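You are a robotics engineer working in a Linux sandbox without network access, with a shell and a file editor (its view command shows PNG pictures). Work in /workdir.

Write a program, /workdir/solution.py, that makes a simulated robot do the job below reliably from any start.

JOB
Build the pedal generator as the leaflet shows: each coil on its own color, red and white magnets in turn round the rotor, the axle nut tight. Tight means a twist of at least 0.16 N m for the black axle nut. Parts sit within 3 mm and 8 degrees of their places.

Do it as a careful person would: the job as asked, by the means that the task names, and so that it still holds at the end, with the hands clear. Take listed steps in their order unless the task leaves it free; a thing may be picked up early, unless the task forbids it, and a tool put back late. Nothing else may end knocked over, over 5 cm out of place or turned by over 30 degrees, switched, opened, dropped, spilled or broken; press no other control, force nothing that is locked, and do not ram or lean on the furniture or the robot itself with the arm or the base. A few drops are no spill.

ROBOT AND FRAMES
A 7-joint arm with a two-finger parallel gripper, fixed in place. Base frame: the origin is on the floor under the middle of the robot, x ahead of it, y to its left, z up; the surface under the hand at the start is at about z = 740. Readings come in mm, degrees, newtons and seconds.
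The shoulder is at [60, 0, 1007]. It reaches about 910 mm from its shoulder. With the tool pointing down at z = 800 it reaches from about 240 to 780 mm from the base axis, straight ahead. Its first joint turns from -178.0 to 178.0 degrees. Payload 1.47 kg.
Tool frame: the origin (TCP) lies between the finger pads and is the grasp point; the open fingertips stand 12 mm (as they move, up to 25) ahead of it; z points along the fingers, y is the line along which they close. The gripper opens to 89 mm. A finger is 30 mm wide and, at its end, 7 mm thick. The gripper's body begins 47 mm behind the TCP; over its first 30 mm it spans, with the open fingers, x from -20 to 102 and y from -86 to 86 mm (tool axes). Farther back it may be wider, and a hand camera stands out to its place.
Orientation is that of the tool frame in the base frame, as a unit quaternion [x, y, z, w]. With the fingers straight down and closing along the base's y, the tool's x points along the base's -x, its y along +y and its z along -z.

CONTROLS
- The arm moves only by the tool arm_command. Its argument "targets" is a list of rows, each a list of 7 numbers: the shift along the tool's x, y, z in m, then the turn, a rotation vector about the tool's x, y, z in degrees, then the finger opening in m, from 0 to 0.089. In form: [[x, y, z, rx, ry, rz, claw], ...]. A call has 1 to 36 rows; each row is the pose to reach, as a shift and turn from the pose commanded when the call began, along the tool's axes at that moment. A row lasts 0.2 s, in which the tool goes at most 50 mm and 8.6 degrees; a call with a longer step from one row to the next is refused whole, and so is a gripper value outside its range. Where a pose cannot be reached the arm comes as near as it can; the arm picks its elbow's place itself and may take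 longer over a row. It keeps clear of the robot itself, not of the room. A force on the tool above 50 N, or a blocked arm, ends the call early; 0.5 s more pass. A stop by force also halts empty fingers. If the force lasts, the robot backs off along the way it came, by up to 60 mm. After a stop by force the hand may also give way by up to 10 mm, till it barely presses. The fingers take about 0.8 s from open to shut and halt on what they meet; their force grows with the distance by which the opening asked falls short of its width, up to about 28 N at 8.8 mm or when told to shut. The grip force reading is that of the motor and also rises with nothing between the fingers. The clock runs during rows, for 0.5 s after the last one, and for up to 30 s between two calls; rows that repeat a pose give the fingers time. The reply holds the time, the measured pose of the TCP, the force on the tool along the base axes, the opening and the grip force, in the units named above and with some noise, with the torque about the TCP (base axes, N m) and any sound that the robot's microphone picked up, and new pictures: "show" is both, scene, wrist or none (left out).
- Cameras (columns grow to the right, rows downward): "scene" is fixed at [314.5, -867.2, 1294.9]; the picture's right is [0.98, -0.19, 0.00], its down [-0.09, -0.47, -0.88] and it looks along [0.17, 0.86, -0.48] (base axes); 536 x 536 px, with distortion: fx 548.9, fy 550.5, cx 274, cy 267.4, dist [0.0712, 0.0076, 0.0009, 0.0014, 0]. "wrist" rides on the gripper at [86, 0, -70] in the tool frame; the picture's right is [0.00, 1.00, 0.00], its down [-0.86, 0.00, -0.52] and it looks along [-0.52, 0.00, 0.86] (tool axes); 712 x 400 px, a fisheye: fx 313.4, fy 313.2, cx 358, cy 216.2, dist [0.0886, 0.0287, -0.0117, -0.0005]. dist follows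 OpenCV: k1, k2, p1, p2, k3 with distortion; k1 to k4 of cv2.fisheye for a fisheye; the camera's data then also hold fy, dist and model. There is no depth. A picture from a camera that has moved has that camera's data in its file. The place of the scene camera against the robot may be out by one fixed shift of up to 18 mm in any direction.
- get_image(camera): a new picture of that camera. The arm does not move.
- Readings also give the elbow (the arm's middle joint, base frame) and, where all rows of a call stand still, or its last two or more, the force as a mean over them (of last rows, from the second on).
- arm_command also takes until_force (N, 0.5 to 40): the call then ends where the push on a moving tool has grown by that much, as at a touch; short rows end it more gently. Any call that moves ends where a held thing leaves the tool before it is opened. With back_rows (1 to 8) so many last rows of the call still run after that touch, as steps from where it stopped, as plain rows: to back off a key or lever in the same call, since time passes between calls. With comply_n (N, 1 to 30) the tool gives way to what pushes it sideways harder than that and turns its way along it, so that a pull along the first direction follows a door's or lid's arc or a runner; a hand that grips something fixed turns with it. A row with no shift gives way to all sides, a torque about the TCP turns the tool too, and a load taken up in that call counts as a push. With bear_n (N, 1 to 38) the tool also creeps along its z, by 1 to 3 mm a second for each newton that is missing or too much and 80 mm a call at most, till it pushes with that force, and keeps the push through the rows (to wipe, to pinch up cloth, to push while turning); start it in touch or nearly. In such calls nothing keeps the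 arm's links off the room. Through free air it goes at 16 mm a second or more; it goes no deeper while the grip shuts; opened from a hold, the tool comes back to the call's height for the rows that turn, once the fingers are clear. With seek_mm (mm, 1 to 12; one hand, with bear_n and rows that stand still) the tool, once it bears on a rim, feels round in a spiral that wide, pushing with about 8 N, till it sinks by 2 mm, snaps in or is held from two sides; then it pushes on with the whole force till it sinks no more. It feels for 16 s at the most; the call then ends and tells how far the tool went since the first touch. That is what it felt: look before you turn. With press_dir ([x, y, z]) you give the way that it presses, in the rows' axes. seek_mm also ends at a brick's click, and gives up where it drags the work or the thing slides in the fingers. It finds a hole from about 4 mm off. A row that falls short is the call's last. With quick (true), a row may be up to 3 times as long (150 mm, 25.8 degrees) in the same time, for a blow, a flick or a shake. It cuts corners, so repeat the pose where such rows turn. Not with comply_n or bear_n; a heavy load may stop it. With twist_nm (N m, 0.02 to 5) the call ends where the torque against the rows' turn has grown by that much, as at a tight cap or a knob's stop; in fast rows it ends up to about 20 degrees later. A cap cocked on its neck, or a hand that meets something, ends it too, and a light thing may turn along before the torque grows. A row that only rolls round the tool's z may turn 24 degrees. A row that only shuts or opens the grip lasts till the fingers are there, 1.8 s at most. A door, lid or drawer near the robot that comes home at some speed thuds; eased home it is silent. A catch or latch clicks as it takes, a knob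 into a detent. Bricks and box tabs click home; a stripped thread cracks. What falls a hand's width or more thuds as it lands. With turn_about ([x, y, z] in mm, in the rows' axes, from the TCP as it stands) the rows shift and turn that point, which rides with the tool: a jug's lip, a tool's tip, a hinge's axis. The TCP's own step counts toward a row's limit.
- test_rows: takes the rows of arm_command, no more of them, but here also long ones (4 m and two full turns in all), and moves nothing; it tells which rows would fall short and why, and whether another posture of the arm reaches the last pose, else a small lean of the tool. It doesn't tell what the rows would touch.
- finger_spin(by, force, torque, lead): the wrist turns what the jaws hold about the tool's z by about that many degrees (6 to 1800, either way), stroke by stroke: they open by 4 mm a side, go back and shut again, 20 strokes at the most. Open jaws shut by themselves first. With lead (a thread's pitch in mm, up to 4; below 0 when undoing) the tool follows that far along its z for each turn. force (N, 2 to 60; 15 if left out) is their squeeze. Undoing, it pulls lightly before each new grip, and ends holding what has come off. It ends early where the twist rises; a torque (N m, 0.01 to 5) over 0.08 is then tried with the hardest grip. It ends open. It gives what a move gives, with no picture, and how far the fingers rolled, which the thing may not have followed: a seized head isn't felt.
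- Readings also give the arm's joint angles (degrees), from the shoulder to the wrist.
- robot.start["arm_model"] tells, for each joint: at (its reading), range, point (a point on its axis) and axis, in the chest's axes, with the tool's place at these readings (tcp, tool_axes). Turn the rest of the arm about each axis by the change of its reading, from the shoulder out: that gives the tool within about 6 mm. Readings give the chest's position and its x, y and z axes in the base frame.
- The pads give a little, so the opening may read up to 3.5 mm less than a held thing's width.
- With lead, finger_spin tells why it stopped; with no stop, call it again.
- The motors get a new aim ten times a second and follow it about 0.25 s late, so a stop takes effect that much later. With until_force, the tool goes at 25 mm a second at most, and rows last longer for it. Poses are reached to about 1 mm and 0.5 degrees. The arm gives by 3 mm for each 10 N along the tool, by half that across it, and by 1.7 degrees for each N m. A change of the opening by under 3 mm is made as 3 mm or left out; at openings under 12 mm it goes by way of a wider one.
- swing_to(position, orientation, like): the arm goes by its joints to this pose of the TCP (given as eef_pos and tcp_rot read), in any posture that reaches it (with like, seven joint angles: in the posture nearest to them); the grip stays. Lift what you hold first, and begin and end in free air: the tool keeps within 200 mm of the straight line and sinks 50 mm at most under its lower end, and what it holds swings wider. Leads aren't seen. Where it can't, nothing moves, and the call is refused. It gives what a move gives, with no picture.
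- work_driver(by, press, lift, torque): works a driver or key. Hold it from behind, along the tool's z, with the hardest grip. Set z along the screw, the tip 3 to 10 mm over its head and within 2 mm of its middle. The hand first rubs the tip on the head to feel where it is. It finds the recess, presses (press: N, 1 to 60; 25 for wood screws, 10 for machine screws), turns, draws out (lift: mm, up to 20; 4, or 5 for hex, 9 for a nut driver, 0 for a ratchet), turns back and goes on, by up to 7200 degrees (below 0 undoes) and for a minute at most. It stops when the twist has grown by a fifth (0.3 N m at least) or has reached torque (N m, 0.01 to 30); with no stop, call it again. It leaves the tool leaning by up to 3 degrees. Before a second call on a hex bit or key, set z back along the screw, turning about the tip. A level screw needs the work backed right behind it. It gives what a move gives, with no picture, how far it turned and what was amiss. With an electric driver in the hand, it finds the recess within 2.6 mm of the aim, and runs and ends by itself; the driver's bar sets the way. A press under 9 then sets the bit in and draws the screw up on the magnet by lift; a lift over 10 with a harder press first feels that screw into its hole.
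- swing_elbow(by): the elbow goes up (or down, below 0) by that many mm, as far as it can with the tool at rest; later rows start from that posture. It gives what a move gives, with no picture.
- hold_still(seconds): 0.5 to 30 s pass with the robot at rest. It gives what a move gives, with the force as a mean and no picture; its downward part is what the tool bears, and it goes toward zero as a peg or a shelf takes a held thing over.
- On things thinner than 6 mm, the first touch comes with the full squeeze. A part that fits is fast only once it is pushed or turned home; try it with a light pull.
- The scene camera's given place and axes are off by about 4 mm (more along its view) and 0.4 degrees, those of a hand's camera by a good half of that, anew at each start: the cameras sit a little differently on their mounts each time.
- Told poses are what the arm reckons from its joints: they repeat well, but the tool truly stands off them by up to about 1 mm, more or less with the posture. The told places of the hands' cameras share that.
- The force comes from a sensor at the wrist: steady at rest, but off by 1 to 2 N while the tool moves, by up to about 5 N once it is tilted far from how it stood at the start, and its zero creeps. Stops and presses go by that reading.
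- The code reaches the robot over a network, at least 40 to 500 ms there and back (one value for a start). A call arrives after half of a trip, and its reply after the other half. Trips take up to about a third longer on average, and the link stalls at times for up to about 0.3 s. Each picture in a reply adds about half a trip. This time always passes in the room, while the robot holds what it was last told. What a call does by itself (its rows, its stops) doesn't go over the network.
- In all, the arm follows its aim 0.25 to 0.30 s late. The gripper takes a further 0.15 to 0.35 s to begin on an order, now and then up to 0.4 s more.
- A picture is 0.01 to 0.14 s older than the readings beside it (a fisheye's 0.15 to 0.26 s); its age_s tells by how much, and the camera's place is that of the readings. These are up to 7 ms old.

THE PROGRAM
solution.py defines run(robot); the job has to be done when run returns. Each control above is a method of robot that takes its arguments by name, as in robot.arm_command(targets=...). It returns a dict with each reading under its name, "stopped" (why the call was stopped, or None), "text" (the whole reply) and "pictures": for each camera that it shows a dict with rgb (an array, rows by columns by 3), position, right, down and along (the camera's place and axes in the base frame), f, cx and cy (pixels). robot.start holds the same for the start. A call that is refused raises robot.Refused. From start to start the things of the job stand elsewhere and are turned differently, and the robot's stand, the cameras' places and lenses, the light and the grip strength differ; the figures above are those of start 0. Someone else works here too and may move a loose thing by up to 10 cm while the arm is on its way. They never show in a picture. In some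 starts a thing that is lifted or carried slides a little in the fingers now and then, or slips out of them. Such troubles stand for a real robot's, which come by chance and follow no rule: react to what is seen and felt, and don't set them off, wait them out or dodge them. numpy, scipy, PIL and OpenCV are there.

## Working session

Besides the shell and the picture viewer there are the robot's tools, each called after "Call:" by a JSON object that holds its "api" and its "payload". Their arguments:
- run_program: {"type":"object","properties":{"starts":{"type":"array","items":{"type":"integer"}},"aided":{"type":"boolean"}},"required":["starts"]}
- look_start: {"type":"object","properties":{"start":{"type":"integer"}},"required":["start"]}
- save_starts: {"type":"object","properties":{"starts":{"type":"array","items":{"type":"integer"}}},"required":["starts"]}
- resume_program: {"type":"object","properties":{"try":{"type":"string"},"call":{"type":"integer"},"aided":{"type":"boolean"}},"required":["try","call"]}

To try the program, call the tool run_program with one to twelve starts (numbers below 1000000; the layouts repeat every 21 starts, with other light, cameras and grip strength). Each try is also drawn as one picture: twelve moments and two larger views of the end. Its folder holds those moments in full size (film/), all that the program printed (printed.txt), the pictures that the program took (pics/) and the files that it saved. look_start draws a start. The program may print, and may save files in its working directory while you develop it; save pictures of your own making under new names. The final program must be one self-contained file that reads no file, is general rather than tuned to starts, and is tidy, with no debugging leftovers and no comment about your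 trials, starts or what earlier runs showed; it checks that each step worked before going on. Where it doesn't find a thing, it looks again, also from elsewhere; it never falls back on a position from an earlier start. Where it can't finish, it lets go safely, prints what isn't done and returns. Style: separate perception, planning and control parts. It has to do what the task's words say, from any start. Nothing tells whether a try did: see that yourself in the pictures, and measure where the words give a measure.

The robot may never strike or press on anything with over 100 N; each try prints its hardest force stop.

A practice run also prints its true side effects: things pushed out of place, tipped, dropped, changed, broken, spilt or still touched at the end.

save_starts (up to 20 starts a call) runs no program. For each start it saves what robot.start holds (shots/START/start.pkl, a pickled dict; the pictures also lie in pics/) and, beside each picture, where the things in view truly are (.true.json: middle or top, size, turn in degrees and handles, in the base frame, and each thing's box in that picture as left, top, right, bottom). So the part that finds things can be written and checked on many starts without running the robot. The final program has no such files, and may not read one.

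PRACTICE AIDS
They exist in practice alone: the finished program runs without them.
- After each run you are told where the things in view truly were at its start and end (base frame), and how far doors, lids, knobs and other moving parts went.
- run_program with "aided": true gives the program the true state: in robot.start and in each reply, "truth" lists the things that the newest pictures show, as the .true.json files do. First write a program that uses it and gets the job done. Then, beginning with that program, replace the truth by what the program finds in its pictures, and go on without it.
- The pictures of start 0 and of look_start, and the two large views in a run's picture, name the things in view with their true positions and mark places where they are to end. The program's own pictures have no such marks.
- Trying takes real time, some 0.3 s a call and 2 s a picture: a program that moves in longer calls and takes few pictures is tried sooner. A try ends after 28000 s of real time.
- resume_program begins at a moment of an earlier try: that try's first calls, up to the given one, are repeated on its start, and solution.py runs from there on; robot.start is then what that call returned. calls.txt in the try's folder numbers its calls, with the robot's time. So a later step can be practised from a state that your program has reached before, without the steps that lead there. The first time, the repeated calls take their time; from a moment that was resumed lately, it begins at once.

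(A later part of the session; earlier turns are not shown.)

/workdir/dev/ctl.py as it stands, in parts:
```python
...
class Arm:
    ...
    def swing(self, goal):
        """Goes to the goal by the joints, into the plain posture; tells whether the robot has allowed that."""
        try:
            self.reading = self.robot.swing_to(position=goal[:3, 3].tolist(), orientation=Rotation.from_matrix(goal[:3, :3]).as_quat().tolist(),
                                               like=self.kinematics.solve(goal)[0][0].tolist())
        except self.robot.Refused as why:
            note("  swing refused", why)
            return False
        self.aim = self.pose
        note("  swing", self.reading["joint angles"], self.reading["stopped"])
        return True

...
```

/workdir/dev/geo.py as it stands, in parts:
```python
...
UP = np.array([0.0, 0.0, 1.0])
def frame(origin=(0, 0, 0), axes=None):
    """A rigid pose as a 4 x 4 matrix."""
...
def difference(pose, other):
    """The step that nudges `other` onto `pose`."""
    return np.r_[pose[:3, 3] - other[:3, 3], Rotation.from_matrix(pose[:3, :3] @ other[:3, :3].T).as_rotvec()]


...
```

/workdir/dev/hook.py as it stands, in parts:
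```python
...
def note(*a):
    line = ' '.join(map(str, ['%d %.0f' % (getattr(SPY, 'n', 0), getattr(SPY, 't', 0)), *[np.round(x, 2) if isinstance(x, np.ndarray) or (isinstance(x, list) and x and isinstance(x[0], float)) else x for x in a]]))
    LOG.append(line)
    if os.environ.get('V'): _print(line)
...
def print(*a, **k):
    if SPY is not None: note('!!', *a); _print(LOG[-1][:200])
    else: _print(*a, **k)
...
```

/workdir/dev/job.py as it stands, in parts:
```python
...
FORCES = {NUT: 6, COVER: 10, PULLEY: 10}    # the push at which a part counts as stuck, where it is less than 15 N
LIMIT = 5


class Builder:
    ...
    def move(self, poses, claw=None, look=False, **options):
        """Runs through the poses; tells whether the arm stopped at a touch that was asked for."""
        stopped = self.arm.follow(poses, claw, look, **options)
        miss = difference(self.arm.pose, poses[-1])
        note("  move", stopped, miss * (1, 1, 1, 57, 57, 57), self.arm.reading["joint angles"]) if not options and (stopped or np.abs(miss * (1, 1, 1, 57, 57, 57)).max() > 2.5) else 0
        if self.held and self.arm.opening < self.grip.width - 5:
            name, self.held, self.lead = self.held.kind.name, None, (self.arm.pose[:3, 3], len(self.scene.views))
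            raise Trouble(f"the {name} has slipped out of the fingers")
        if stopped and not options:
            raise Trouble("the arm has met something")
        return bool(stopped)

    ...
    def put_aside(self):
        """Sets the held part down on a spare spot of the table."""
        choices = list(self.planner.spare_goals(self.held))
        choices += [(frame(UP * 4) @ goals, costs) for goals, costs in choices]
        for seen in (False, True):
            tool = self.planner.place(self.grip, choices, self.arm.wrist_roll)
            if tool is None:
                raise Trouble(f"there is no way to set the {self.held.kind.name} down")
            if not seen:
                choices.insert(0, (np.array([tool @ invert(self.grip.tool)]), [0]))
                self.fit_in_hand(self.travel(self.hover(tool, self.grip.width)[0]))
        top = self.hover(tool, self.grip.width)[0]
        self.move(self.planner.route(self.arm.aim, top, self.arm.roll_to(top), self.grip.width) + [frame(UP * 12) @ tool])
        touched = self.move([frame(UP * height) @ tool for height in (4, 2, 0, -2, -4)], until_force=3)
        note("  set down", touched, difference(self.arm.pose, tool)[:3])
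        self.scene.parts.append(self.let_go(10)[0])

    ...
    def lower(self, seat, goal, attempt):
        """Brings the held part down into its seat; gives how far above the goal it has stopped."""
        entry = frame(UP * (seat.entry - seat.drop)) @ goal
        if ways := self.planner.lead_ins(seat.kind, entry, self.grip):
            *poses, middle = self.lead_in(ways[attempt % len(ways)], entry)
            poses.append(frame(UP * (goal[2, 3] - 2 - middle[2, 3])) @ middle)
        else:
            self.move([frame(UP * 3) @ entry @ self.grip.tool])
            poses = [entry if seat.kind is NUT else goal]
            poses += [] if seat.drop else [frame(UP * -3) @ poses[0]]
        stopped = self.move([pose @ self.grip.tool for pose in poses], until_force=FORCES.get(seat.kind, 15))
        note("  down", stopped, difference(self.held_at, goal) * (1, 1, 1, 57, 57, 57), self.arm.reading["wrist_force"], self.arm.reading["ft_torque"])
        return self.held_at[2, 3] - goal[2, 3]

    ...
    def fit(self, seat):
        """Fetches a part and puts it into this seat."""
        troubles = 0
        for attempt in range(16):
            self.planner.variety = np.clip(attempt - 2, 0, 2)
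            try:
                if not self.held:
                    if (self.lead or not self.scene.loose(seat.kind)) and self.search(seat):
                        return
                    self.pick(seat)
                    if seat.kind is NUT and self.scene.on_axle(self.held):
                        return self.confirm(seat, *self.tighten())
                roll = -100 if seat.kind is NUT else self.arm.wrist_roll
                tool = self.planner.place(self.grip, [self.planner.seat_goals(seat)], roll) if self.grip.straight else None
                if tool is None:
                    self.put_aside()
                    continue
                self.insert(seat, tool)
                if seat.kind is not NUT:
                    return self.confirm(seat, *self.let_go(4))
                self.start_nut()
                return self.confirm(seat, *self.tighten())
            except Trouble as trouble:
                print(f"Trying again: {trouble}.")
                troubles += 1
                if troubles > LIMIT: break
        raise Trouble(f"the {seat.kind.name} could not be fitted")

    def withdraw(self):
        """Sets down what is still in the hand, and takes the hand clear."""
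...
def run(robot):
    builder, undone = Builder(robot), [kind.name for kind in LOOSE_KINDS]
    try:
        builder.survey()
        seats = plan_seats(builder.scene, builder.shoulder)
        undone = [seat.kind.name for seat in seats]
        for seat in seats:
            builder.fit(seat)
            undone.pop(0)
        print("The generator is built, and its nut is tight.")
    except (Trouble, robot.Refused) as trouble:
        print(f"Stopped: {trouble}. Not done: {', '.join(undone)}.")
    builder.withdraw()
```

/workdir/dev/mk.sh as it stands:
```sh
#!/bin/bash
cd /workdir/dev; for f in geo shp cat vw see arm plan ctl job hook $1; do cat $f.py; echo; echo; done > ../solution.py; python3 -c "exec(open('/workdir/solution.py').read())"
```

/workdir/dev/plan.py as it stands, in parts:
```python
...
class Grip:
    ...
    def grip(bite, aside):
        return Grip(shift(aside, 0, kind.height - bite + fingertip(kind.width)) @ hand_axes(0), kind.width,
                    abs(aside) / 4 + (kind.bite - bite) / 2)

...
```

View /workdir/runs/034_start54/film.png

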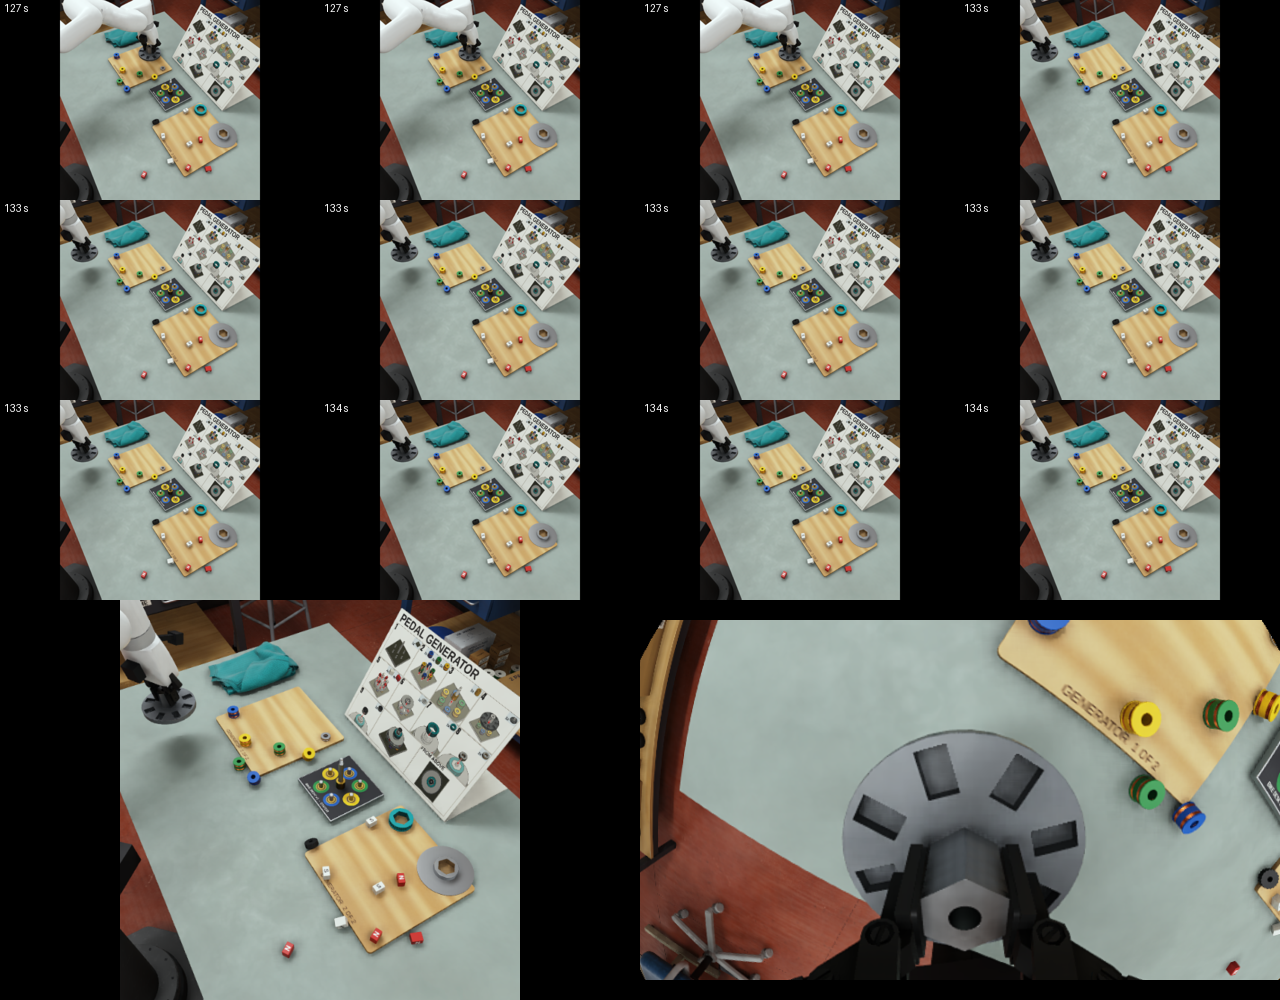

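```bash
cd /workdir/dev; cat ed.py; cp -r /workdir/dev /workdir/dev_bak4; python3 - <<'E'
exec(open('ed.py').read())
import re
def rep(f,a,b):
    s=open(f).read(); assert s.count(a)==1,(f,a,s.count(a)); open(f,'w').write(s.replace(a,b))
rep('job.py','''        miss = difference(self.arm.pose, poses[-1])
        note("  move", stopped, miss * (1, 1, 1, 57, 57, 57), self.arm.reading["joint angles"]) if not options and (stopped or np.abs(miss * (1, 1, 1, 57, 57, 57)).max() > 2.5) else 0
''','''        note("  move", stopped, difference(self.arm.pose, poses[-1]) * (1, 1, 1, 57, 57, 57), self.arm.reading["joint angles"]) if not options and (stopped or np.abs(difference(self.arm.pose, poses[-1]) * (1, 1, 1, 57, 57, 57)).max() > 2.5) else 0
''')
rep('ctl.py','''        except self.robot.Refused as why:
            note("  swing refused", why)
''','''        except self.robot.Refused:
            note("  swing refused", traceback.format_exc()[-200:])
''')
rep('job.py','''        touched = self.move([frame(UP * height) @ tool for height in (4, 2, 0, -2, -4)], until_force=3)
        note("  set down", touched, difference''','''        self.move([frame(UP * height) @ tool for height in (4, 2, 0, -2, -4)], until_force=3)
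        note("  set down", bool(self.arm.reading["stopped"]), difference''')
rep('job.py','''        stopped = self.move([pose @ self.grip.tool for pose in poses], until_force=FORCES.get(seat.kind, 15))
        note("  down", stopped,''','''        self.move([pose @ self.grip.tool for pose in poses], until_force=FORCES.get(seat.kind, 15))
        note("  down", bool(self.arm.reading["stopped"]),''')
rep('job.py','LIMIT = 5\n','')
rep('job.py','''        troubles = 0
        for attempt in range(16):''','''        for attempt in range(12):''')
rep('job.py','''                troubles += 1
                if troubles > LIMIT: break
''','')
rep('job.py','''    except (Trouble, robot.Refused) as trouble:
        print(f"Stopped: {trouble}. Not done: {', '.join(undone)}.")
    builder.withdraw()''','''    except Exception as trouble:    # whatever has gone wrong, the hand is to let go safely
        print(f"Stopped: {trouble}. Not done: {', '.join(undone)}.")
    with suppress(Trouble, robot.Refused):
        builder.withdraw()''')
E
cat > fin.py <<'E'
import re
HEAD='''"""Builds the pedal generator: coils, sleeve, rotor, magnets, cover, pulley, bearing and axle nut, in the leaflet's order.

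Perception fits edge models of the parts to pictures of the wrist camera. Planning chooses grips, spare spots and
routes that are clear and within reach. Control moves the arm, feels its way into the seats and checks each step.
Lengths are in mm and angles in degrees unless noted; poses are 4 x 4 matrices in the base frame.
"""
'''
def title(t): return '# ' + '=' * 118 + '\n# ' + t + '\n# ' + '=' * 118 + '\n\n'
def text(f): return ''.join(l for l in open(f'/workdir/dev/{f}.py') if not re.match(r'\s*\[?note\(', l)).strip() + '\n'
geo = text('geo'); imports, geo = geo.split('\nUP = ', 1)
out = HEAD + imports + '\n' + title('Geometry') + 'UP = ' + geo + '\n\n' + text('shp')
for t, files in (("The parts of the generator", ['cat']), ('Perception', ['vw', 'see']), ('Planning', ['arm', 'plan']), ('Control', ['ctl', 'job'])):
    out += '\n\n' + title(t) + '\n\n'.join(map(text, files))
assert 'note(' not in out
open('/workdir/dev/final.py', 'w').write(out); exec(out); print(len(out.splitlines()), 'lines; longest', max(map(len, out.splitlines())))
E
python3 fin.py; python3 -m pyflakes final.py; cat brief.py; ./mk.sh r1
```

```text
def sub(f, *pairs):
    s=open('/workdir/dev/'+f).read()
    for a,b in pairs:
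        assert s.count(a)==1,(f,a,s.count(a))
        s=s.replace(a,b)
    open('/workdir/dev/'+f,'w').write(s)
def between(f,a,b,new):
    s=open('/workdir/dev/'+f).read(); assert s.count(a)==1,(a,s.count(a)); i=s.index(a); j=s.index(b,i+1) if b else len(s)
    open('/workdir/dev/'+f,'w').write(s[:i]+new+s[j:])
1886 lines; longest 147
import sys,glob,re
import numpy as np
# prints only the unusual lines of a run's notes
for run in sys.argv[1:]:
  for f in sorted(glob.glob(f'/workdir/runs/{run}*/notes.txt')):
    print(f); seat=''; L=open(f).read().split('\n')
    for k,l in enumerate(L):
        w=l.split(None,2); t=w[2] if len(w)>2 else l
        if t.startswith('== '): seat=t[3:]; continue
        v=[np.array(x.split(),float) for x in re.findall(r'\[([-0-9. e]+)\]',t)]; n=[float(x) for x in re.findall(r'(?<![\w.>])-?\d+\.?\d*',re.sub(r'\[.*?\]','',t))]
        bad=True
        try:
            if t.startswith('found'): bad=n[-1]<0.5 or int(w[0])>12
            elif t.startswith('refit'): bad=n[-2]<0.48 or np.abs(v[0]).max()>3.5 or n[-1]<0.8
            elif t.startswith('at pick'): bad=np.abs(v[0]).max()>1.3 or abs(v[1][6])>160
            elif t.startswith('grip'): bad='False' in t
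            elif t.startswith('in hand'): bad=np.abs(v[0][:3]).max()>1.4 or np.abs(v[0][3:]).max()>2 or n[0]<0.25
            elif t.startswith('truth-'): bad=(np.abs(v[1]).max()>1.5 or np.abs(v[0]).max()>2) and np.abs(v[1]).max()<15
            elif t.startswith(('stator','rotor')) and v: bad=np.abs(v[0]).max()>2 or n[0]<(0.6 if t[0]=='s' else 0.42) or n[-1]>1
            elif t.startswith('slide'): bad=n[0]>2.2 or n[2]>0.06
            elif t.startswith('dip'): bad=not 0.5<n[0]<3.2 or 'False' in t
            elif t.startswith('down'): bad=np.abs(v[0][:3]).max()>1.8 or np.abs(v[1]).max()>8
            elif t.startswith('seated'): bad=np.abs(v[0]).max()>1.8 or n[0]<0.42
            elif t.startswith('set down'): bad='False' in t or np.abs(v[0]).max()>2
            elif t.startswith('move None'): bad=np.abs(v[0]).max()>4
            elif t.startswith('STOP'): bad='as much as was asked' not in t
            elif k and '== ' in L[k-1]: bad=False
        except Exception: pass
        if bad and l: print('[%s]'%seat,re.sub(' +',' ',l)[:190])
python3.13: No module named pyflakes
```

Call:
{"api": "run_program", "payload": {"starts": [59]}}

```text
start 59: the program ran to its end; ended at 719 s after 265 calls; force stops 0; side effects: none; picture: runs/035_start59/film.png
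truly, at the start (base frame, mm): stator plate middle [528.0, -115.0, 794.0], turned -97.0 degrees; yellow coil middle [555.0, 135.0, 758.0], turned -90.0 degrees; green coil middle [530.0, 50.0, 758.0], turned -79.0 degrees; blue coil middle [697.0, -2.0, 754.0], turned -33.0 degrees; yellow coil middle [478.0, 64.0, 758.0], turned 34.0 degrees; green coil middle [471.0, 135.0, 758.0], turned -92.0 degrees; blue coil middle [501.0, 210.0, 758.0], turned -90.0 degrees; brass axle sleeve middle [710.0, 85.0, 759.0], turned 156.0 degrees; magnet rotor middle [655.0, 187.0, 774.0], turned -78.0 degrees; north magnet middle [620.0, -389.0, 756.0], turned -140.0 degrees; south magnet middle [566.0, -335.0, 756.0], turned -59.0 degrees; north magnet middle [621.0, -426.0, 756.0], turned 97.0 degrees; south magnet middle [582.0, -228.0, 752.0], turned 111.0 degrees; north magnet middle [315.0, -322.0, 748.0], turned -62.0 degrees; south magnet middle [501.0, -281.0, 756.0], turned -90.0 degrees; north magnet middle [469.0, -459.0, 756.0], turned 74.0 degrees
truly, at the end (base frame, mm): stator plate middle [528.0, -115.0, 794.0], turned -97.0 degrees; blue coil middle [486.0, -134.0, 763.0], turned -70.0 degrees; yellow coil middle [523.0, -161.0, 763.0], turned -33.0 degrees; magnet rotor middle [528.0, -115.0, 800.0], turned -107.0 degrees; south magnet middle [487.0, -137.0, 786.0], turned 26.0 degrees; north magnet middle [514.0, -159.0, 786.0], turned 73.0 degrees; steel keeper disc middle [529.0, -115.0, 802.0], turned -47.0 degrees; teal drive pulley middle [529.0, -116.0, 817.0], turned -107.0 degrees; thrust bearing middle [528.0, -115.0, 830.0], turned 48.0 degrees; black axle nut middle [528.0, -115.0, 843.0], turned 48.0 degrees; coil kit board middle [595.0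, 135.0, 744.0], turned -90.0 degrees; magnet kit board middle [595.0, -365.0, 744.0], turned -90.0 degrees; pedal generator leaflet middle [860.0, -102.0, 873.0], turned -92.0 degrees
264 718 !! DONE
```

```bash
cd /workdir; python3 dev/brief.py 035
```

```text
/workdir/runs/035_start59/notes.txt
[] 9 24 found cover [ 733.63 -483.88 750.79] tilt 5 score 0.37
[0] 14 56 in hand [-0.82 1.6 -0.34 0.14 0.8 -0.02] 0.30 1.00
[1] 25 78 slide 5.5 tilt 1.5 gain 0.24
[1] 25 78 in hand [ 0.2 0.89 5.46 0.09 1.46 -0.02] 0.43 1.00
[2] 36 99 in hand [-0.7 1.43 0.09 0.11 0.63 -0.01] 0.45 1.00
[4] 61 148 down False [0.38 0.76 0.69 0.05 0. 0.05] [-2.8 6.1 11.4] [-0.11 0.01 -0.05]
[5] 65 158 swing [-16.6 -11. -0.8 121.7 0. 69.3 -62.8] None
[5] 70 169 in hand [-0.55 1.86 -0.21 0.13 0.53 -0.01] 0.39 1.00
[8] 102 237 in hand [-0.75 1.61 -0.37 0.08 0.33 0.25] 0.36 1.00
[8] 103 239 stator [ 0.7 -0.18 0.05] 0.56 1.00 1
[10] 125 288 stator [0.4 0.35 0.36] 0.57 0.55 1
[10] 127 291 dip 4.2 False
[11] 136 310 in hand [-0.43 1.46 -0.13 0.09 1.07 0.1 ] 0.47 1.00
[11] 142 322 rotor [-0.62 -0.6 2.29] 0.54 0.62 1
[12] 149 337 rotor [0.26 0.36 0.61] 0.39 0.34 36
[12] 151 341 dip 4.1 False
[13] 162 363 dip -0.0 True
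[14] 172 384 rotor [-0.57 -0.06 -0.26] 0.41 0.34 1
[15] 183 407 rotor [-0.34 -0.3 -0.06] 0.32 0.35 36
[15] 185 412 dip 4.2 False
[16] 190 423 refit cover [-3.26 1.31 2.71] tilt 5>0 score 0.45 1.00
[16] 193 429 grip 49.7 27.8 [-1.2 -0.2 3.2] [-0.14 0.08 -0.01] straight False
[16] 194 433 slide -2.2 tilt -6.7 gain 0.23
[16] 194 433 in hand [-0.33 1.58 -2.85 -0.14 -6.63 0.42] 0.42 0.81
[16] 196 437 set down True [-0.2 0.11 2.3 ]
[16] 203 452 in hand [-0.62 0.99 -1.71 -0.43 -0.08 0.15] 0.48 0.91
[16] 206 457 dip 3.9 True
[16] 207 460 wall True [-0.51 0.71 -0.33] [-0.4 0.4 -2.7]
[16] 208 462 wall True [-0.62 0.5 0.35] [-0.9 0. -2.3]
[16] 211 469 rotor [-0.02 0.19 0.13] 0.39 0.22 36
[17] 216 481 grip 53.3 28.0 [0.4 0.1 2.3] [-0.06 0.04 0.02] straight False
[17] 230 512 wall True [-0.11 -0.22 -0.65] [-0.6 1.3 -0.2]
[17] 231 514 wall False [-0.17 -0.16 -0.04] [-3.6 3.9 0.9]
[18] 240 533 in hand [-0.2 1.63 -0.23 0.04 -0.06 0. ] 0.46 1.00
[18] 245 541 seated [ 0.03 0.07 0.81 -0.05 0.01 -0.01] 0.39 0.62
[19] 254 556 down False [-0.32 -0.33 9.94 -0.26 0.19 -0.15] [-1.1 0. 2.2] [-0.06 -0.04 0.02]
[19] 256 564 centre [ 1.45 -0.52 0. ] 871.5
[19] 258 626 spin [ 528.3 -115. 867.6] : 920.0 strokes: 6
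[19] 259 688 spin [ 528.9 -115. 863.9] : 900.0 strokes: 6
[19] 260 712 STOP: the twist at the wrist rose to the torque asked for
[19] 260 712 spin [ 528.5 -115.1 863.5] : 133.0 strokes: 3 stopped: the twist at the wrist rose to the torque asked for
[19] 262 715 STOP: stopped in row 3: the torque grew by the amount asked; the commanded pose is now the measured one
[19] 262 715 twist True [-0.03 0. -0.19] 28.9
```

View /workdir/runs/035_start59/film.png

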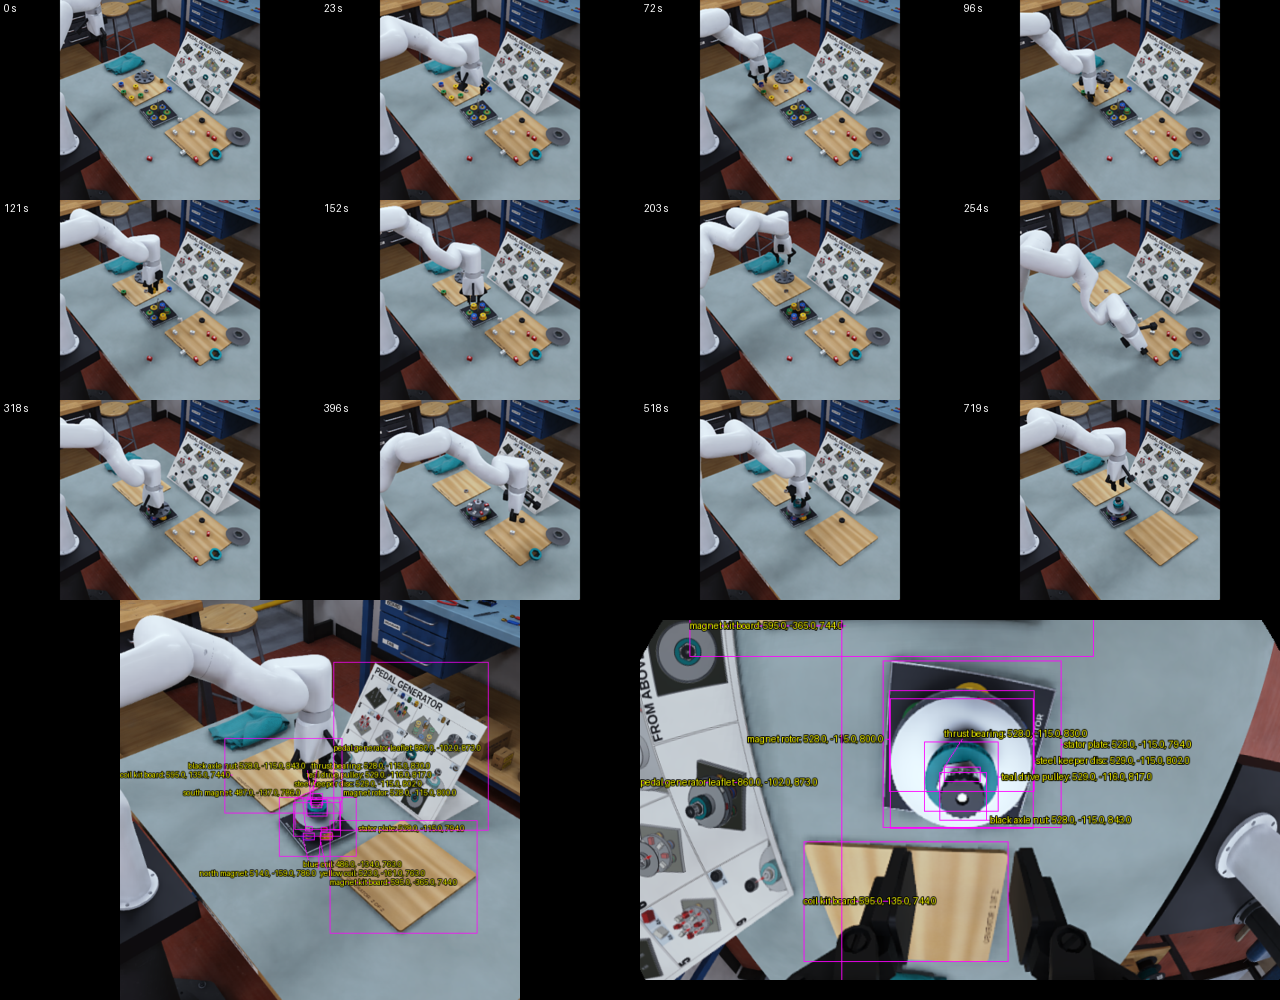

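Call:
{"api": "run_program", "payload": {"starts": [60]}}

```text
start 60: the program ran to its end; ended at 1042 s after 389 calls; force stops 0; side effects: none; picture: runs/036_start60/film.png
truly, at the start (base frame, mm): stator plate middle [550.0, 35.0, 794.0], turned -90.0 degrees; yellow coil middle [554.0, 281.0, 758.0], turned -93.0 degrees; green coil middle [471.0, 152.0, 755.0], turned 25.0 degrees; blue coil middle [569.0, 167.0, 758.0], turned -68.0 degrees; yellow coil middle [497.0, 208.0, 758.0], turned -93.0 degrees; green coil middle [499.0, 256.0, 758.0], turned 85.0 degrees; blue coil middle [504.0, 358.0, 758.0], turned -93.0 degrees; brass axle sleeve middle [644.0, 227.0, 759.0], turned -133.0 degrees; magnet rotor middle [656.0, 329.0, 774.0], turned -81.0 degrees; north magnet middle [600.0, -99.0, 756.0], turned 68.0 degrees; south magnet middle [563.0, -171.0, 756.0], turned 105.0 degrees; north magnet middle [548.0, -302.0, 756.0], turned -91.0 degrees; south magnet middle [526.0, -73.0, 748.0], turned 21.0 degrees; north magnet middle [502.0, -241.0, 756.0], turned -84.0 degrees; south magnet middle [419.0, -146.0, 748.0], turned -19.0 degrees; north magnet middle [443.0, -304.0, 751.0], turned 169.0 degrees
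truly, at the end (base frame, mm): stator plate middle [636.0, 57.0, 794.0], turned -88.0 degrees; yellow coil middle [638.0, 11.0, 763.0], turned -167.0 degrees; green coil middle [595.0, 79.0, 763.0], turned 179.0 degrees; blue coil middle [597.0, 33.0, 763.0], turned 162.0 degrees; magnet rotor middle [636.0, 57.0, 800.0], turned -110.0 degrees; north magnet middle [620.0, 14.0, 786.0], turned 69.0 degrees; south magnet middle [594.0, 38.0, 786.0], turned -155.0 degrees; steel keeper disc middle [636.0, 57.0, 802.0], turned 10.0 degrees; teal drive pulley middle [636.0, 57.0, 817.0], turned -170.0 degrees; thrust bearing middle [636.0, 58.0, 830.0], turned 134.0 degrees; black axle nut middle [636.0, 57.0, 843.0], turned -11.0 degrees; pedal generator leaflet middle [873.0, 8.0, 873.0], turned -91.0 degrees; coil kit board middle [594.0, 279.0, 744.0], turned -92.0 degrees; magnet kit board middle [592.0, -219.0, 744.0], turned -91.0 degrees
22 70 !! Trying again: the fingers have met something on their way to the green coil.
29 85 !! Trying again: the fingers have met something on their way to the green coil.
36 101 !! Trying again: the fingers have met something on their way to the green coil.
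56 151 !! Trying again: the green coil has slipped out of the fingers.
73 200 !! Trying again: the green coil has slipped out of the fingers.
81 220 !! Trying again: the green coil has slipped out of the fingers.
89 238 !! Trying again: the green coil has slipped out of the fingers.
388 1041 !! DONE
```

```bash
cd /workdir; python3 dev/brief.py 036
```

```text
/workdir/runs/036_start60/notes.txt
[] 9 22 found white magnet [ 374.35 -176.06 748.5 ] tilt 0 score 0.49
[] 9 22 found bearing [724.24 187.68 749.86] tilt 27 score 0.37
[0] 14 56 stator [-0.87 2.07 0.18] 0.82 0.71 1
[1] 22 70 !! Trying again: the fingers have met something on their way to the green coil.
[1] 26 78 found green coil [499.29 257.29 758. ] tilt 0 score 0.54
[1] 29 85 !! Trying again: the fingers have met something on their way to the green coil.
[1] 33 93 found green coil [499.35 257.55 758. ] tilt 0 score 0.51
[1] 36 101 !! Trying again: the fingers have met something on their way to the green coil.
[1] 49 130 found green coil [498.7 257.49 758. ] tilt 0 score 0.43
[1] 54 147 at pick [ 1.07 0.47 2.93 -0.23 -0.03 -0.04] [ 80. 37.5 -53.1 116.6 41.5 47. -13.4]
[1] 56 151 STOP: stopped in row 6: the held thing left the tool; the commanded pose is now the measured one
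[1] 56 151 move stopped in row 6: the held thing left the tool; the commanded pose is now the measured one [-105.4 127.74 -3. 0.06 0.36 -0.83] [ 70.1 31.6 -61.1 106. 31.4 61.3 -19.5]
[1] 56 151 !! Trying again: the green coil has slipped out of the fingers.
[1] 59 158 seated [ 0.01 0.02 -0.56 -0.03 0.01 0. ] 0.08 0.65
[1] 59 158 seated [ 0.07 0.06 -2.39 -0.05 0.06 0. ] 0.26 0.70
[1] 59 158 seated [-0.02 0.04 -0.09 -0.03 -0.01 -0.01] 0.13 0.87
[1] 59 158 fallen? [597.45 71.56 769.8 ] tilt 37 score 0.26
[1] 59 158 fallen? [596.87 71.67 769.97] tilt 38 score 0.23
[1] 59 158 fallen? [684.12 42.21 792.65] tilt 12 score 0.22
[1] 59 158 fallen? [672.55 46.3 769.04] tilt 24 score 0.22
[1] 59 158 fallen? [667.31 28.4 785.71] tilt 21 score 0.21
[1] 59 158 fallen? [672.2 31.71 770.38] tilt 36 score 0.21
[1] 68 184 found green coil [641.14 252.97 762.99] tilt 90 score 0.44
[1] 73 200 STOP: stopped in row 5: the held thing left the tool; the commanded pose is now the measured one
[1] 73 200 move stopped in row 5: the held thing left the tool; the commanded pose is now the measured one [-149.32 76.15 1.51 18.58 6.49 -42.31] [ 44.7 7.5 -39.1 124.5 31.2 51. 71.6]
[1] 73 200 !! Trying again: the green coil has slipped out of the fingers.
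[1] 76 206 seated [-0.04 0.03 -0.59 -0.01 -0.03 -0.02] 0.13 0.67
[1] 76 206 seated [ 0.07 0.05 -2.15 -0.05 0.06 -0. ] 0.26 0.70
[1] 76 206 seated [ 0.01 0.02 -0.6 -0.01 -0.01 -0.01] 0.12 0.65
[1] 76 206 found green coil [541.66 129.83 754.99] tilt 90 score 0.52
[1] 77 212 refit green coil [-0.55 0.14 0. ] tilt 90>90 score 0.42 1.00
[1] 80 218 grip 29.6 28.4 [ 0. 0.4 -2.8] [-0.37 -0.07 -0.04] straight False
[1] 81 220 move stopped in row 5: the held thing left the tool; the commanded pose is now the measured one [ 52.71 44.19 3.39 -62.85 -3.89 22.72] [ 69.5 16.6 -41.1 119. -32. 58.5 127.5]
[1] 81 220 !! Trying again: the green coil has slipped out of the fingers.
[1] 84 227 seated [ 0.03 -0.04 -0.33 0.04 0.03 -0. ] 0.14 0.87
[1] 84 227 seated [ 0.07 0.04 -2.34 -0.04 0.06 0. ] 0.28 0.70
[1] 84 227 seated [ 0. 0.01 -0.34 -0.03 -0. 0. ] 0.10 0.84
[1] 84 227 found green coil [416.37 121.25 750. ] tilt 0 score 0.66
[1] 89 238 STOP: stopped in row 4: the held thing left the tool; the commanded pose is now the measured one
[1] 89 238 move stopped in row 4: the held thing left the tool; the commanded pose is now the measured one [-227.16 73.29 0.8 0.04 0.11 17.5 ] [ 15.5 -6.3 0.3 137.1 0.2 49.3 41. ]
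[1] 89 238 !! Trying again: the green coil has slipped out of the fingers.
[1] 92 245 found green coil [445.85 205.13 750. ] tilt 0 score 0.60
[4] 129 351 grip 29.2 28.3 [0.7 0. 0.3] [0.03 0.1 0.02] straight False
[4] 130 354 slide 1.9 tilt -0.0 gain 0.11
[4] 138 373 grip 29.2 27.6 [ 1.5 -0.8 1.1] [0. 0.18 0.13] straight False
[4] 141 381 set down True [0.31 0.02 2.28]
[4] 145 388 swing [ 15.7 -10.8 -0.3 121.5 -0.4 69.3 46.7] None
[4] 146 389 refit green coil [ 2.99 -3.2 -5.85] tilt 15>0 score 0.58 1.00
[4] 154 406 down False [ 0.61 -0.07 3.03 0.12 -0.15 0. ] [-4.9 -1.4 11.3] [-0.01 0.07 0.01]
[4] 155 408 move None [-0.97 0.16 -5.57 0.08 0.01 -0. ] [ 7.9 17.8 1.1 107.8 -1.2 54.4 -111.9]
[4] 155 408 slide 4.1 tilt 1.7 gain 0.24
[4] 155 408 in hand [ 0.04 -0.08 4.18 -0.03 0.93 0.01] 0.47 1.00
[5] 168 433 down True [ 0.55 -0.05 16.37 -0.05 -0.2 0. ] [-0.4 0.2 -0.3] [0. 0.02 0. ]
[6] 179 454 slide 2.6 tilt 2.3 gain 0.05
[8] 200 499 slide 1.6 tilt 1.0 gain 0.08
[8] 203 504 dip 2.1 False
[11] 233 568 slide 1.7 tilt 0.2 gain 0.10
[11] 233 568 in hand [ 0.6 0.37 0.41 0.01 -0.46 0.26] 0.24 1.00
[11] 236 573 dip 4.1 False
[12] 247 595 dip 3.0 False
[13] 258 617 dip 2.1 False
[14] 265 634 grip 14.1 28.0 [-1.4 1.1 0.2] [-0.09 -0.15 0.06] straight False
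[14] 266 638 slide 1.4 tilt 1.8 gain 0.10
[14] 268 641 set down True [ 0.81 -0.16 2.09]
[14] 271 649 refit red magnet [-0.1 0.72 -4.68] tilt 15>0 score 0.73 1.00
[14] 273 655 swing [-37.1 -10.9 -1.3 121.7 0. 69.1 105.5] None
[14] 277 664 grip 14.1 28.0 [ 0.4 -0.2 -0.4] [0.03 0.04 0. ] straight False
[14] 278 668 slide 3.7 tilt 3.0 gain 0.08
[14] 278 668 in hand [-2.86 -0.11 2.39 -0.13 2.96 0.13] 0.51 1.00
[14] 286 684 grip 14.1 27.8 [ 0.7 -0.4 0.5] [0.06 0.14 0.05] straight False
[14] 293 698 swing [-35.7 -10.8 -0.9 121.6 -0.2 69.3 45.8] None
[14] 301 716 dip 2.5 False
[15] 310 735 rotor [ 0.31 -0.04 0.28] 0.37 0.38 36
[15] 312 740 dip 3.9 False
[16] 320 758 slide 5.0 tilt -0.3 gain 0.33
[16] 320 758 in hand [-0.09 0.19 4.99 0.17 -0.35 0.1 ] 0.58 0.90
[16] 323 764 dip 4.1 True
[16] 324 766 wall False [-0.2 -0.28 0.05] [-2.1 1.7 -3.2]
[16] 325 768 wall False [-0.18 -0.32 -0.06] [-3.8 2.8 -2.6]
[17] 333 786 slide 3.7 tilt -0.7 gain 0.42
[17] 333 786 in hand [ 0.61 0.42 3.71 0. -0.66 0.93] 0.56 1.00
[17] 333 786 rotor [-0.32 0.19 3.09] 0.51 0.66 1
[17] 334 787 rotor [-0.22 0.28 -4.57] 0.56 0.41 1
[17] 336 791 dip 4.2 True
[17] 337 794 wall True [-1.43 0.37 -0.08] [ 0. 1.3 -0.2]
[17] 338 795 wall False [-1.74 0.67 0.3 ] [ 2.1 2.9 -1.2]
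[17] 339 797 wall False [-1.94 0.23 0.59] [ 5.7 4.2 -1.5]
[17] 340 799 down True [-4.06 -3.08 15.6 0.09 0.17 -0.08] [-0.7 0.4 0.8] [-0.03 -0.11 0. ]
[17] 341 801 rotor [-0.36 -0.43 -1.76] 0.49 0.68 36
[17] 342 803 rotor [-0.03 0.33 -3.48] 0.60 0.41 1
[17] 344 807 dip 4.7 True
[17] 345 810 wall False [-0.19 0.19 0.29] [-1.8 3.8 -0.1]
[17] 346 811 wall False [-0.1 0.11 0.31] [-1.6 6.3 -0.5]
[17] 349 817 move None [ 0.32 -5.08 -1.29 -0.19 -0.11 -0.37] [-0.9 25. 7.6 98.9 -5. 55.7 40.8]
[18] 354 832 grip 26.0 27.6 [-0.4 0.2 2. ] [-0.08 0.02 -0.01] straight False
[19] 378 880 down False [ 0.42 -0.26 9.37 0.12 -0.07 -0. ] [-0.2 0.2 -0.3] [-0.05 -0.04 0. ]
[19] 380 887 centre [0.91 1.89 0. ] 871.7
[19] 382 950 spin [636.1 58.2 866.1] : 920.0 strokes: 6
[19] 383 1011 spin [636.2 57.8 862.4] : 930.0 strokes: 6
[19] 384 1035 STOP: the twist at the wrist rose to the torque asked for
[19] 384 1035 spin [635.7 58.1 862.3] : 108.0 strokes: 3 stopped: the twist at the wrist rose to the torque asked for
[19] 386 1038 STOP: stopped in row 3: the torque grew by the amount asked; the commanded pose is now the measured one
[19] 386 1038 twist True [-0.08 -0.13 -0.06] 28.8
```

View /workdir/runs/036_start60/film.png

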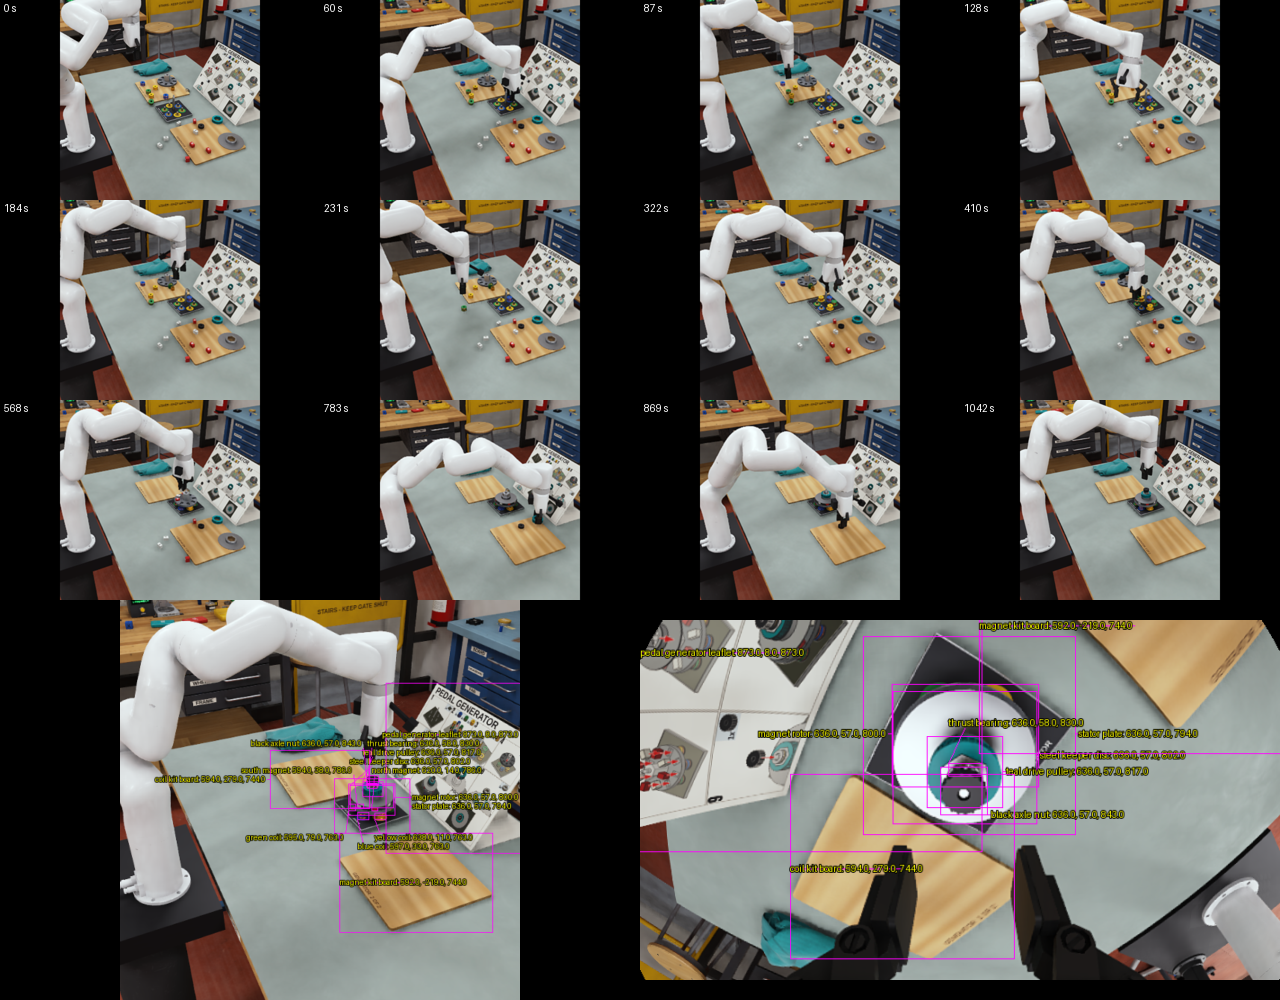

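```bash
cd /workdir; sed -n 20,125p runs/036*/notes.txt | grep -v "fallen?\|seated" | cut -c1-170
```

```text
9 22   found bearing [724.24 187.68 749.86] tilt 27 score 0.37
9 22 == 0
9 22 blue coil
10 48 refit blue coil [ 0.33  0.26 -0.  ] tilt 0>0 score 0.64 1.00
12 52   at pick [ 0.18  0.36 -0.47 -0.03  0.23 -0.09] [ 45.6  31.9 -29.2 111.7  22.6  42.3 -10.3]
13 54   grip 29.6 27.9 [ 0.3 -0.1  0. ] [0.03 0.06 0.  ] straight True
14 56     slide 0.3 tilt 1.7 gain 0.01
14 56   in hand [-0.45  0.    0.19  0.    1.31 -0.  ] 0.37 1.00
14 56   stator [-0.87  2.07  0.18] 0.82 0.71 1
17 60   down False [ 0.11 -0.89 -0.96 -0.12 -0.17 -0.11] [-4.6 -2.5  4.8] [ 0.02 -0.02  0.01]
19 64   stator [ 0.74 -0.47 -0.04] 0.75 0.77 1
19 64 == 1
19 64 green coil
20 66 refit green coil [ 0.27  0.11 -0.  ] tilt 0>0 score 0.62 1.00
22 70 STOP: stopped in row 1: the force on the tool changed by as much as was asked; the commanded pose now lies on the row's line, as far along as the tool got
22 70 !! Trying again: the fingers have met something on their way to the green coil.
26 78   found green coil [499.29 257.29 758.  ] tilt 0 score 0.54
27 82 refit green coil [-0.23 -0.25 -0.  ] tilt 0>0 score 0.61 1.00
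29 85 !! Trying again: the fingers have met something on their way to the green coil.
33 93   found green coil [499.35 257.55 758.  ] tilt 0 score 0.51
34 97 refit green coil [-0.03 -0.17 -0.  ] tilt 0>0 score 0.62 1.00
36 101 !! Trying again: the fingers have met something on their way to the green coil.
49 130   found green coil [498.7  257.49 758.  ] tilt 0 score 0.43
50 138 refit green coil [ 0.78 -0.75 -0.  ] tilt 0>0 score 0.60 1.00
51 140 refit green coil [-0.26  0.34 -0.  ] tilt 0>0 score 0.60 1.00
52 143 refit green coil [ 0.11 -0.15 -0.  ] tilt 0>0 score 0.60 1.00
54 147   at pick [ 1.07  0.47  2.93 -0.23 -0.03 -0.04] [ 80.   37.5 -53.1 116.6  41.5  47.  -13.4]
55 149   grip 30.0 28.0 [1.  0.3 5.2] [-0.11 -0.04  0.03] straight True
56 151 STOP: stopped in row 6: the held thing left the tool; the commanded pose is now the measured one
56 151   move stopped in row 6: the held thing left the tool; the commanded pose is now the measured one [-105.4   127.74   -3.      0.06    0.36   -0.83] [ 70.1  31.6 -6
56 151 !! Trying again: the green coil has slipped out of the fingers.
59 158   stator [-0.37 -0.6  -0.  ] 0.80 1.00 1
68 184   found green coil [641.14 252.97 762.99] tilt 90 score 0.44
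69 193 refit green coil [ 1.04 -1.59 -0.05] tilt 27>26 score 0.67 1.00
71 196   at pick [ 0.09 -0.03  0.08 -0.08 -0.12 -0.17] [ 45.3  16.7 -33.8 137.2  63.1  39.   52.8]
72 198   grip 29.6 27.3 [ 0.3 -0.5  1.2] [-0.03  0.05  0.02] straight True
73 200 STOP: stopped in row 5: the held thing left the tool; the commanded pose is now the measured one
73 200   move stopped in row 5: the held thing left the tool; the commanded pose is now the measured one [-149.32   76.15    1.51   18.58    6.49  -42.31] [ 44.7   7.5 -3
73 200 !! Trying again: the green coil has slipped out of the fingers.
76 206   stator [ 0.08  0.36 -0.1 ] 0.80 1.00 1
76 206   found green coil [541.66 129.83 754.99] tilt 90 score 0.52
77 212 refit green coil [-0.55  0.14  0.  ] tilt 90>90 score 0.42 1.00
79 216   at pick [-0.35 -0.19 -0.47 -0.04 -0.09  0.08] [ 66.1  42.3 -35.3 110.5 -29.7  55.  130.4]
80 218   grip 29.6 28.4 [ 0.   0.4 -2.8] [-0.37 -0.07 -0.04] straight False
81 220   move stopped in row 5: the held thing left the tool; the commanded pose is now the measured one [ 52.71  44.19   3.39 -62.85  -3.89  22.72] [ 69.5  16.6 -41.1 11
81 220 !! Trying again: the green coil has slipped out of the fingers.
84 227   stator [-0.03  0.17 -0.  ] 0.81 1.00 1
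84 227   found green coil [416.37 121.25 750.  ] tilt 0 score 0.66
85 231 refit green coil [-0.16  0.66  0.  ] tilt 0>0 score 0.58 1.00
87 235   at pick [-0.41  0.09  0.23  0.05  0.22  0.03] [ 17.5   5.9   1.4 148.4  -0.1  25.8  41.8]
88 237   grip 30.0 28.1 [0.4 0.  0. ] [0.01 0.04 0.  ] straight True
89 238 STOP: stopped in row 4: the held thing left the tool; the commanded pose is now the measured one
89 238   move stopped in row 4: the held thing left the tool; the commanded pose is now the measured one [-227.16   73.29    0.8     0.04    0.11   17.5 ] [ 15.5  -6.3   
89 238 !! Trying again: the green coil has slipped out of the fingers.
92 245   found green coil [445.85 205.13 750.  ] tilt 0 score 0.60
93 249 refit green coil [ 0.22 -0.59 -0.  ] tilt 0>0 score 0.51 1.00
95 253   at pick [-0.18 -0.17  0.33 -0.23  0.01 -0.11] [ 27.   13.4   1.5 137.3  -1.   29.4  33.2]
96 255   grip 29.6 28.7 [0.5 0.  0. ] [0.01 0.09 0.  ] straight True
97 258     slide -0.3 tilt -1.5 gain -0.01
97 258   in hand [-0.43  0.55 -0.08  0.03  0.14 -0.02] 0.36 1.00
97 258   stator [-0.03  0.25  0.05] 0.82 0.71 1
100 262   down False [ 0.09 -1.05 -0.01  0.1  -0.28 -0.11] [-4.3 -0.8  5. ] [-0.06 -0.1  -0.01]
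102 266   move None [ 0.84  1.8  -2.52 -0.07  0.24 -0.  ] [ 9.3 32.2 -7.1 87.1  4.2 61.1 14.1]
102 266   stator [-0.27 -0.29 -0.03] 0.78 0.78 1
102 266 == 2
102 266 yellow coil
104 269 refit yellow coil [-3.07  1.6  -0.  ] tilt 0>0 score 0.57 1.00
106 273   at pick [-0.17 -0.9  -0.77 -0.09 -0.08  0.08] [ 14.5  20.4  11.3 125.8  -7.1  34.4 -52.4]
107 274   grip 30.0 27.3 [ 0.3  0.  -0.1] [0.   0.03 0.  ] straight True
108 277     slide 0.0 tilt 1.5 gain -0.00
108 277   in hand [-0.77  0.35  0.04  0.02  1.09 -0.  ] 0.53 1.00
108 277   stator [-0.65  0.53 -0.02] 0.80 0.77 1
111 281   down False [ 0.35 -0.49 -0.43 -0.02 -0.07  0.  ] [ 0.7 -1.1  3.4] [-0.04  0.09  0.01]
113 285   move None [-0.47  0.14 -2.7   0.    0.    0.  ] [   0.2   26.2   12.4   97.1   -7.7   57.  -106.5]
113 285   stator [-0.24  0.26  0.03] 0.71 0.86 1
113 285 == 3
113 285 yellow coil
115 289 refit yellow coil [ 0.07 -0.05 -0.  ] tilt 0>0 score 0.60 1.00
117 293   at pick [-0.11  0.43  0.43 -0.    0.   -0.02] [ 32.4  33.   -3.1 104.3   2.4  42.8  55.8]
118 294   grip 30.0 27.9 [ 0.4  0.2 -0.3] [0.   0.05 0.  ] straight True
119 297     slide 0.4 tilt 1.8 gain 0.02
119 297   in hand [-0.61  0.09  0.23  0.    1.34 -0.01] 0.49 1.00
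119 297   stator [ 0.31 -1.52 -0.03] 0.81 0.74 1
122 302   down False [ 0.79  0.18 -0.71  0.04  0.06  0.16] [-1.  -0.1  4.2] [-0.06  0.12 -0.02]
124 305   move None [-0.92 -0.06 -2.51  0.16 -0.02  0.  ] [ 19.9  26.7 -22.8  97.9  13.6  57.7  94.7]
124 305   stator [ 0.34 -0.09 -0.09] 0.73 0.79 1
124 305 == 4
```

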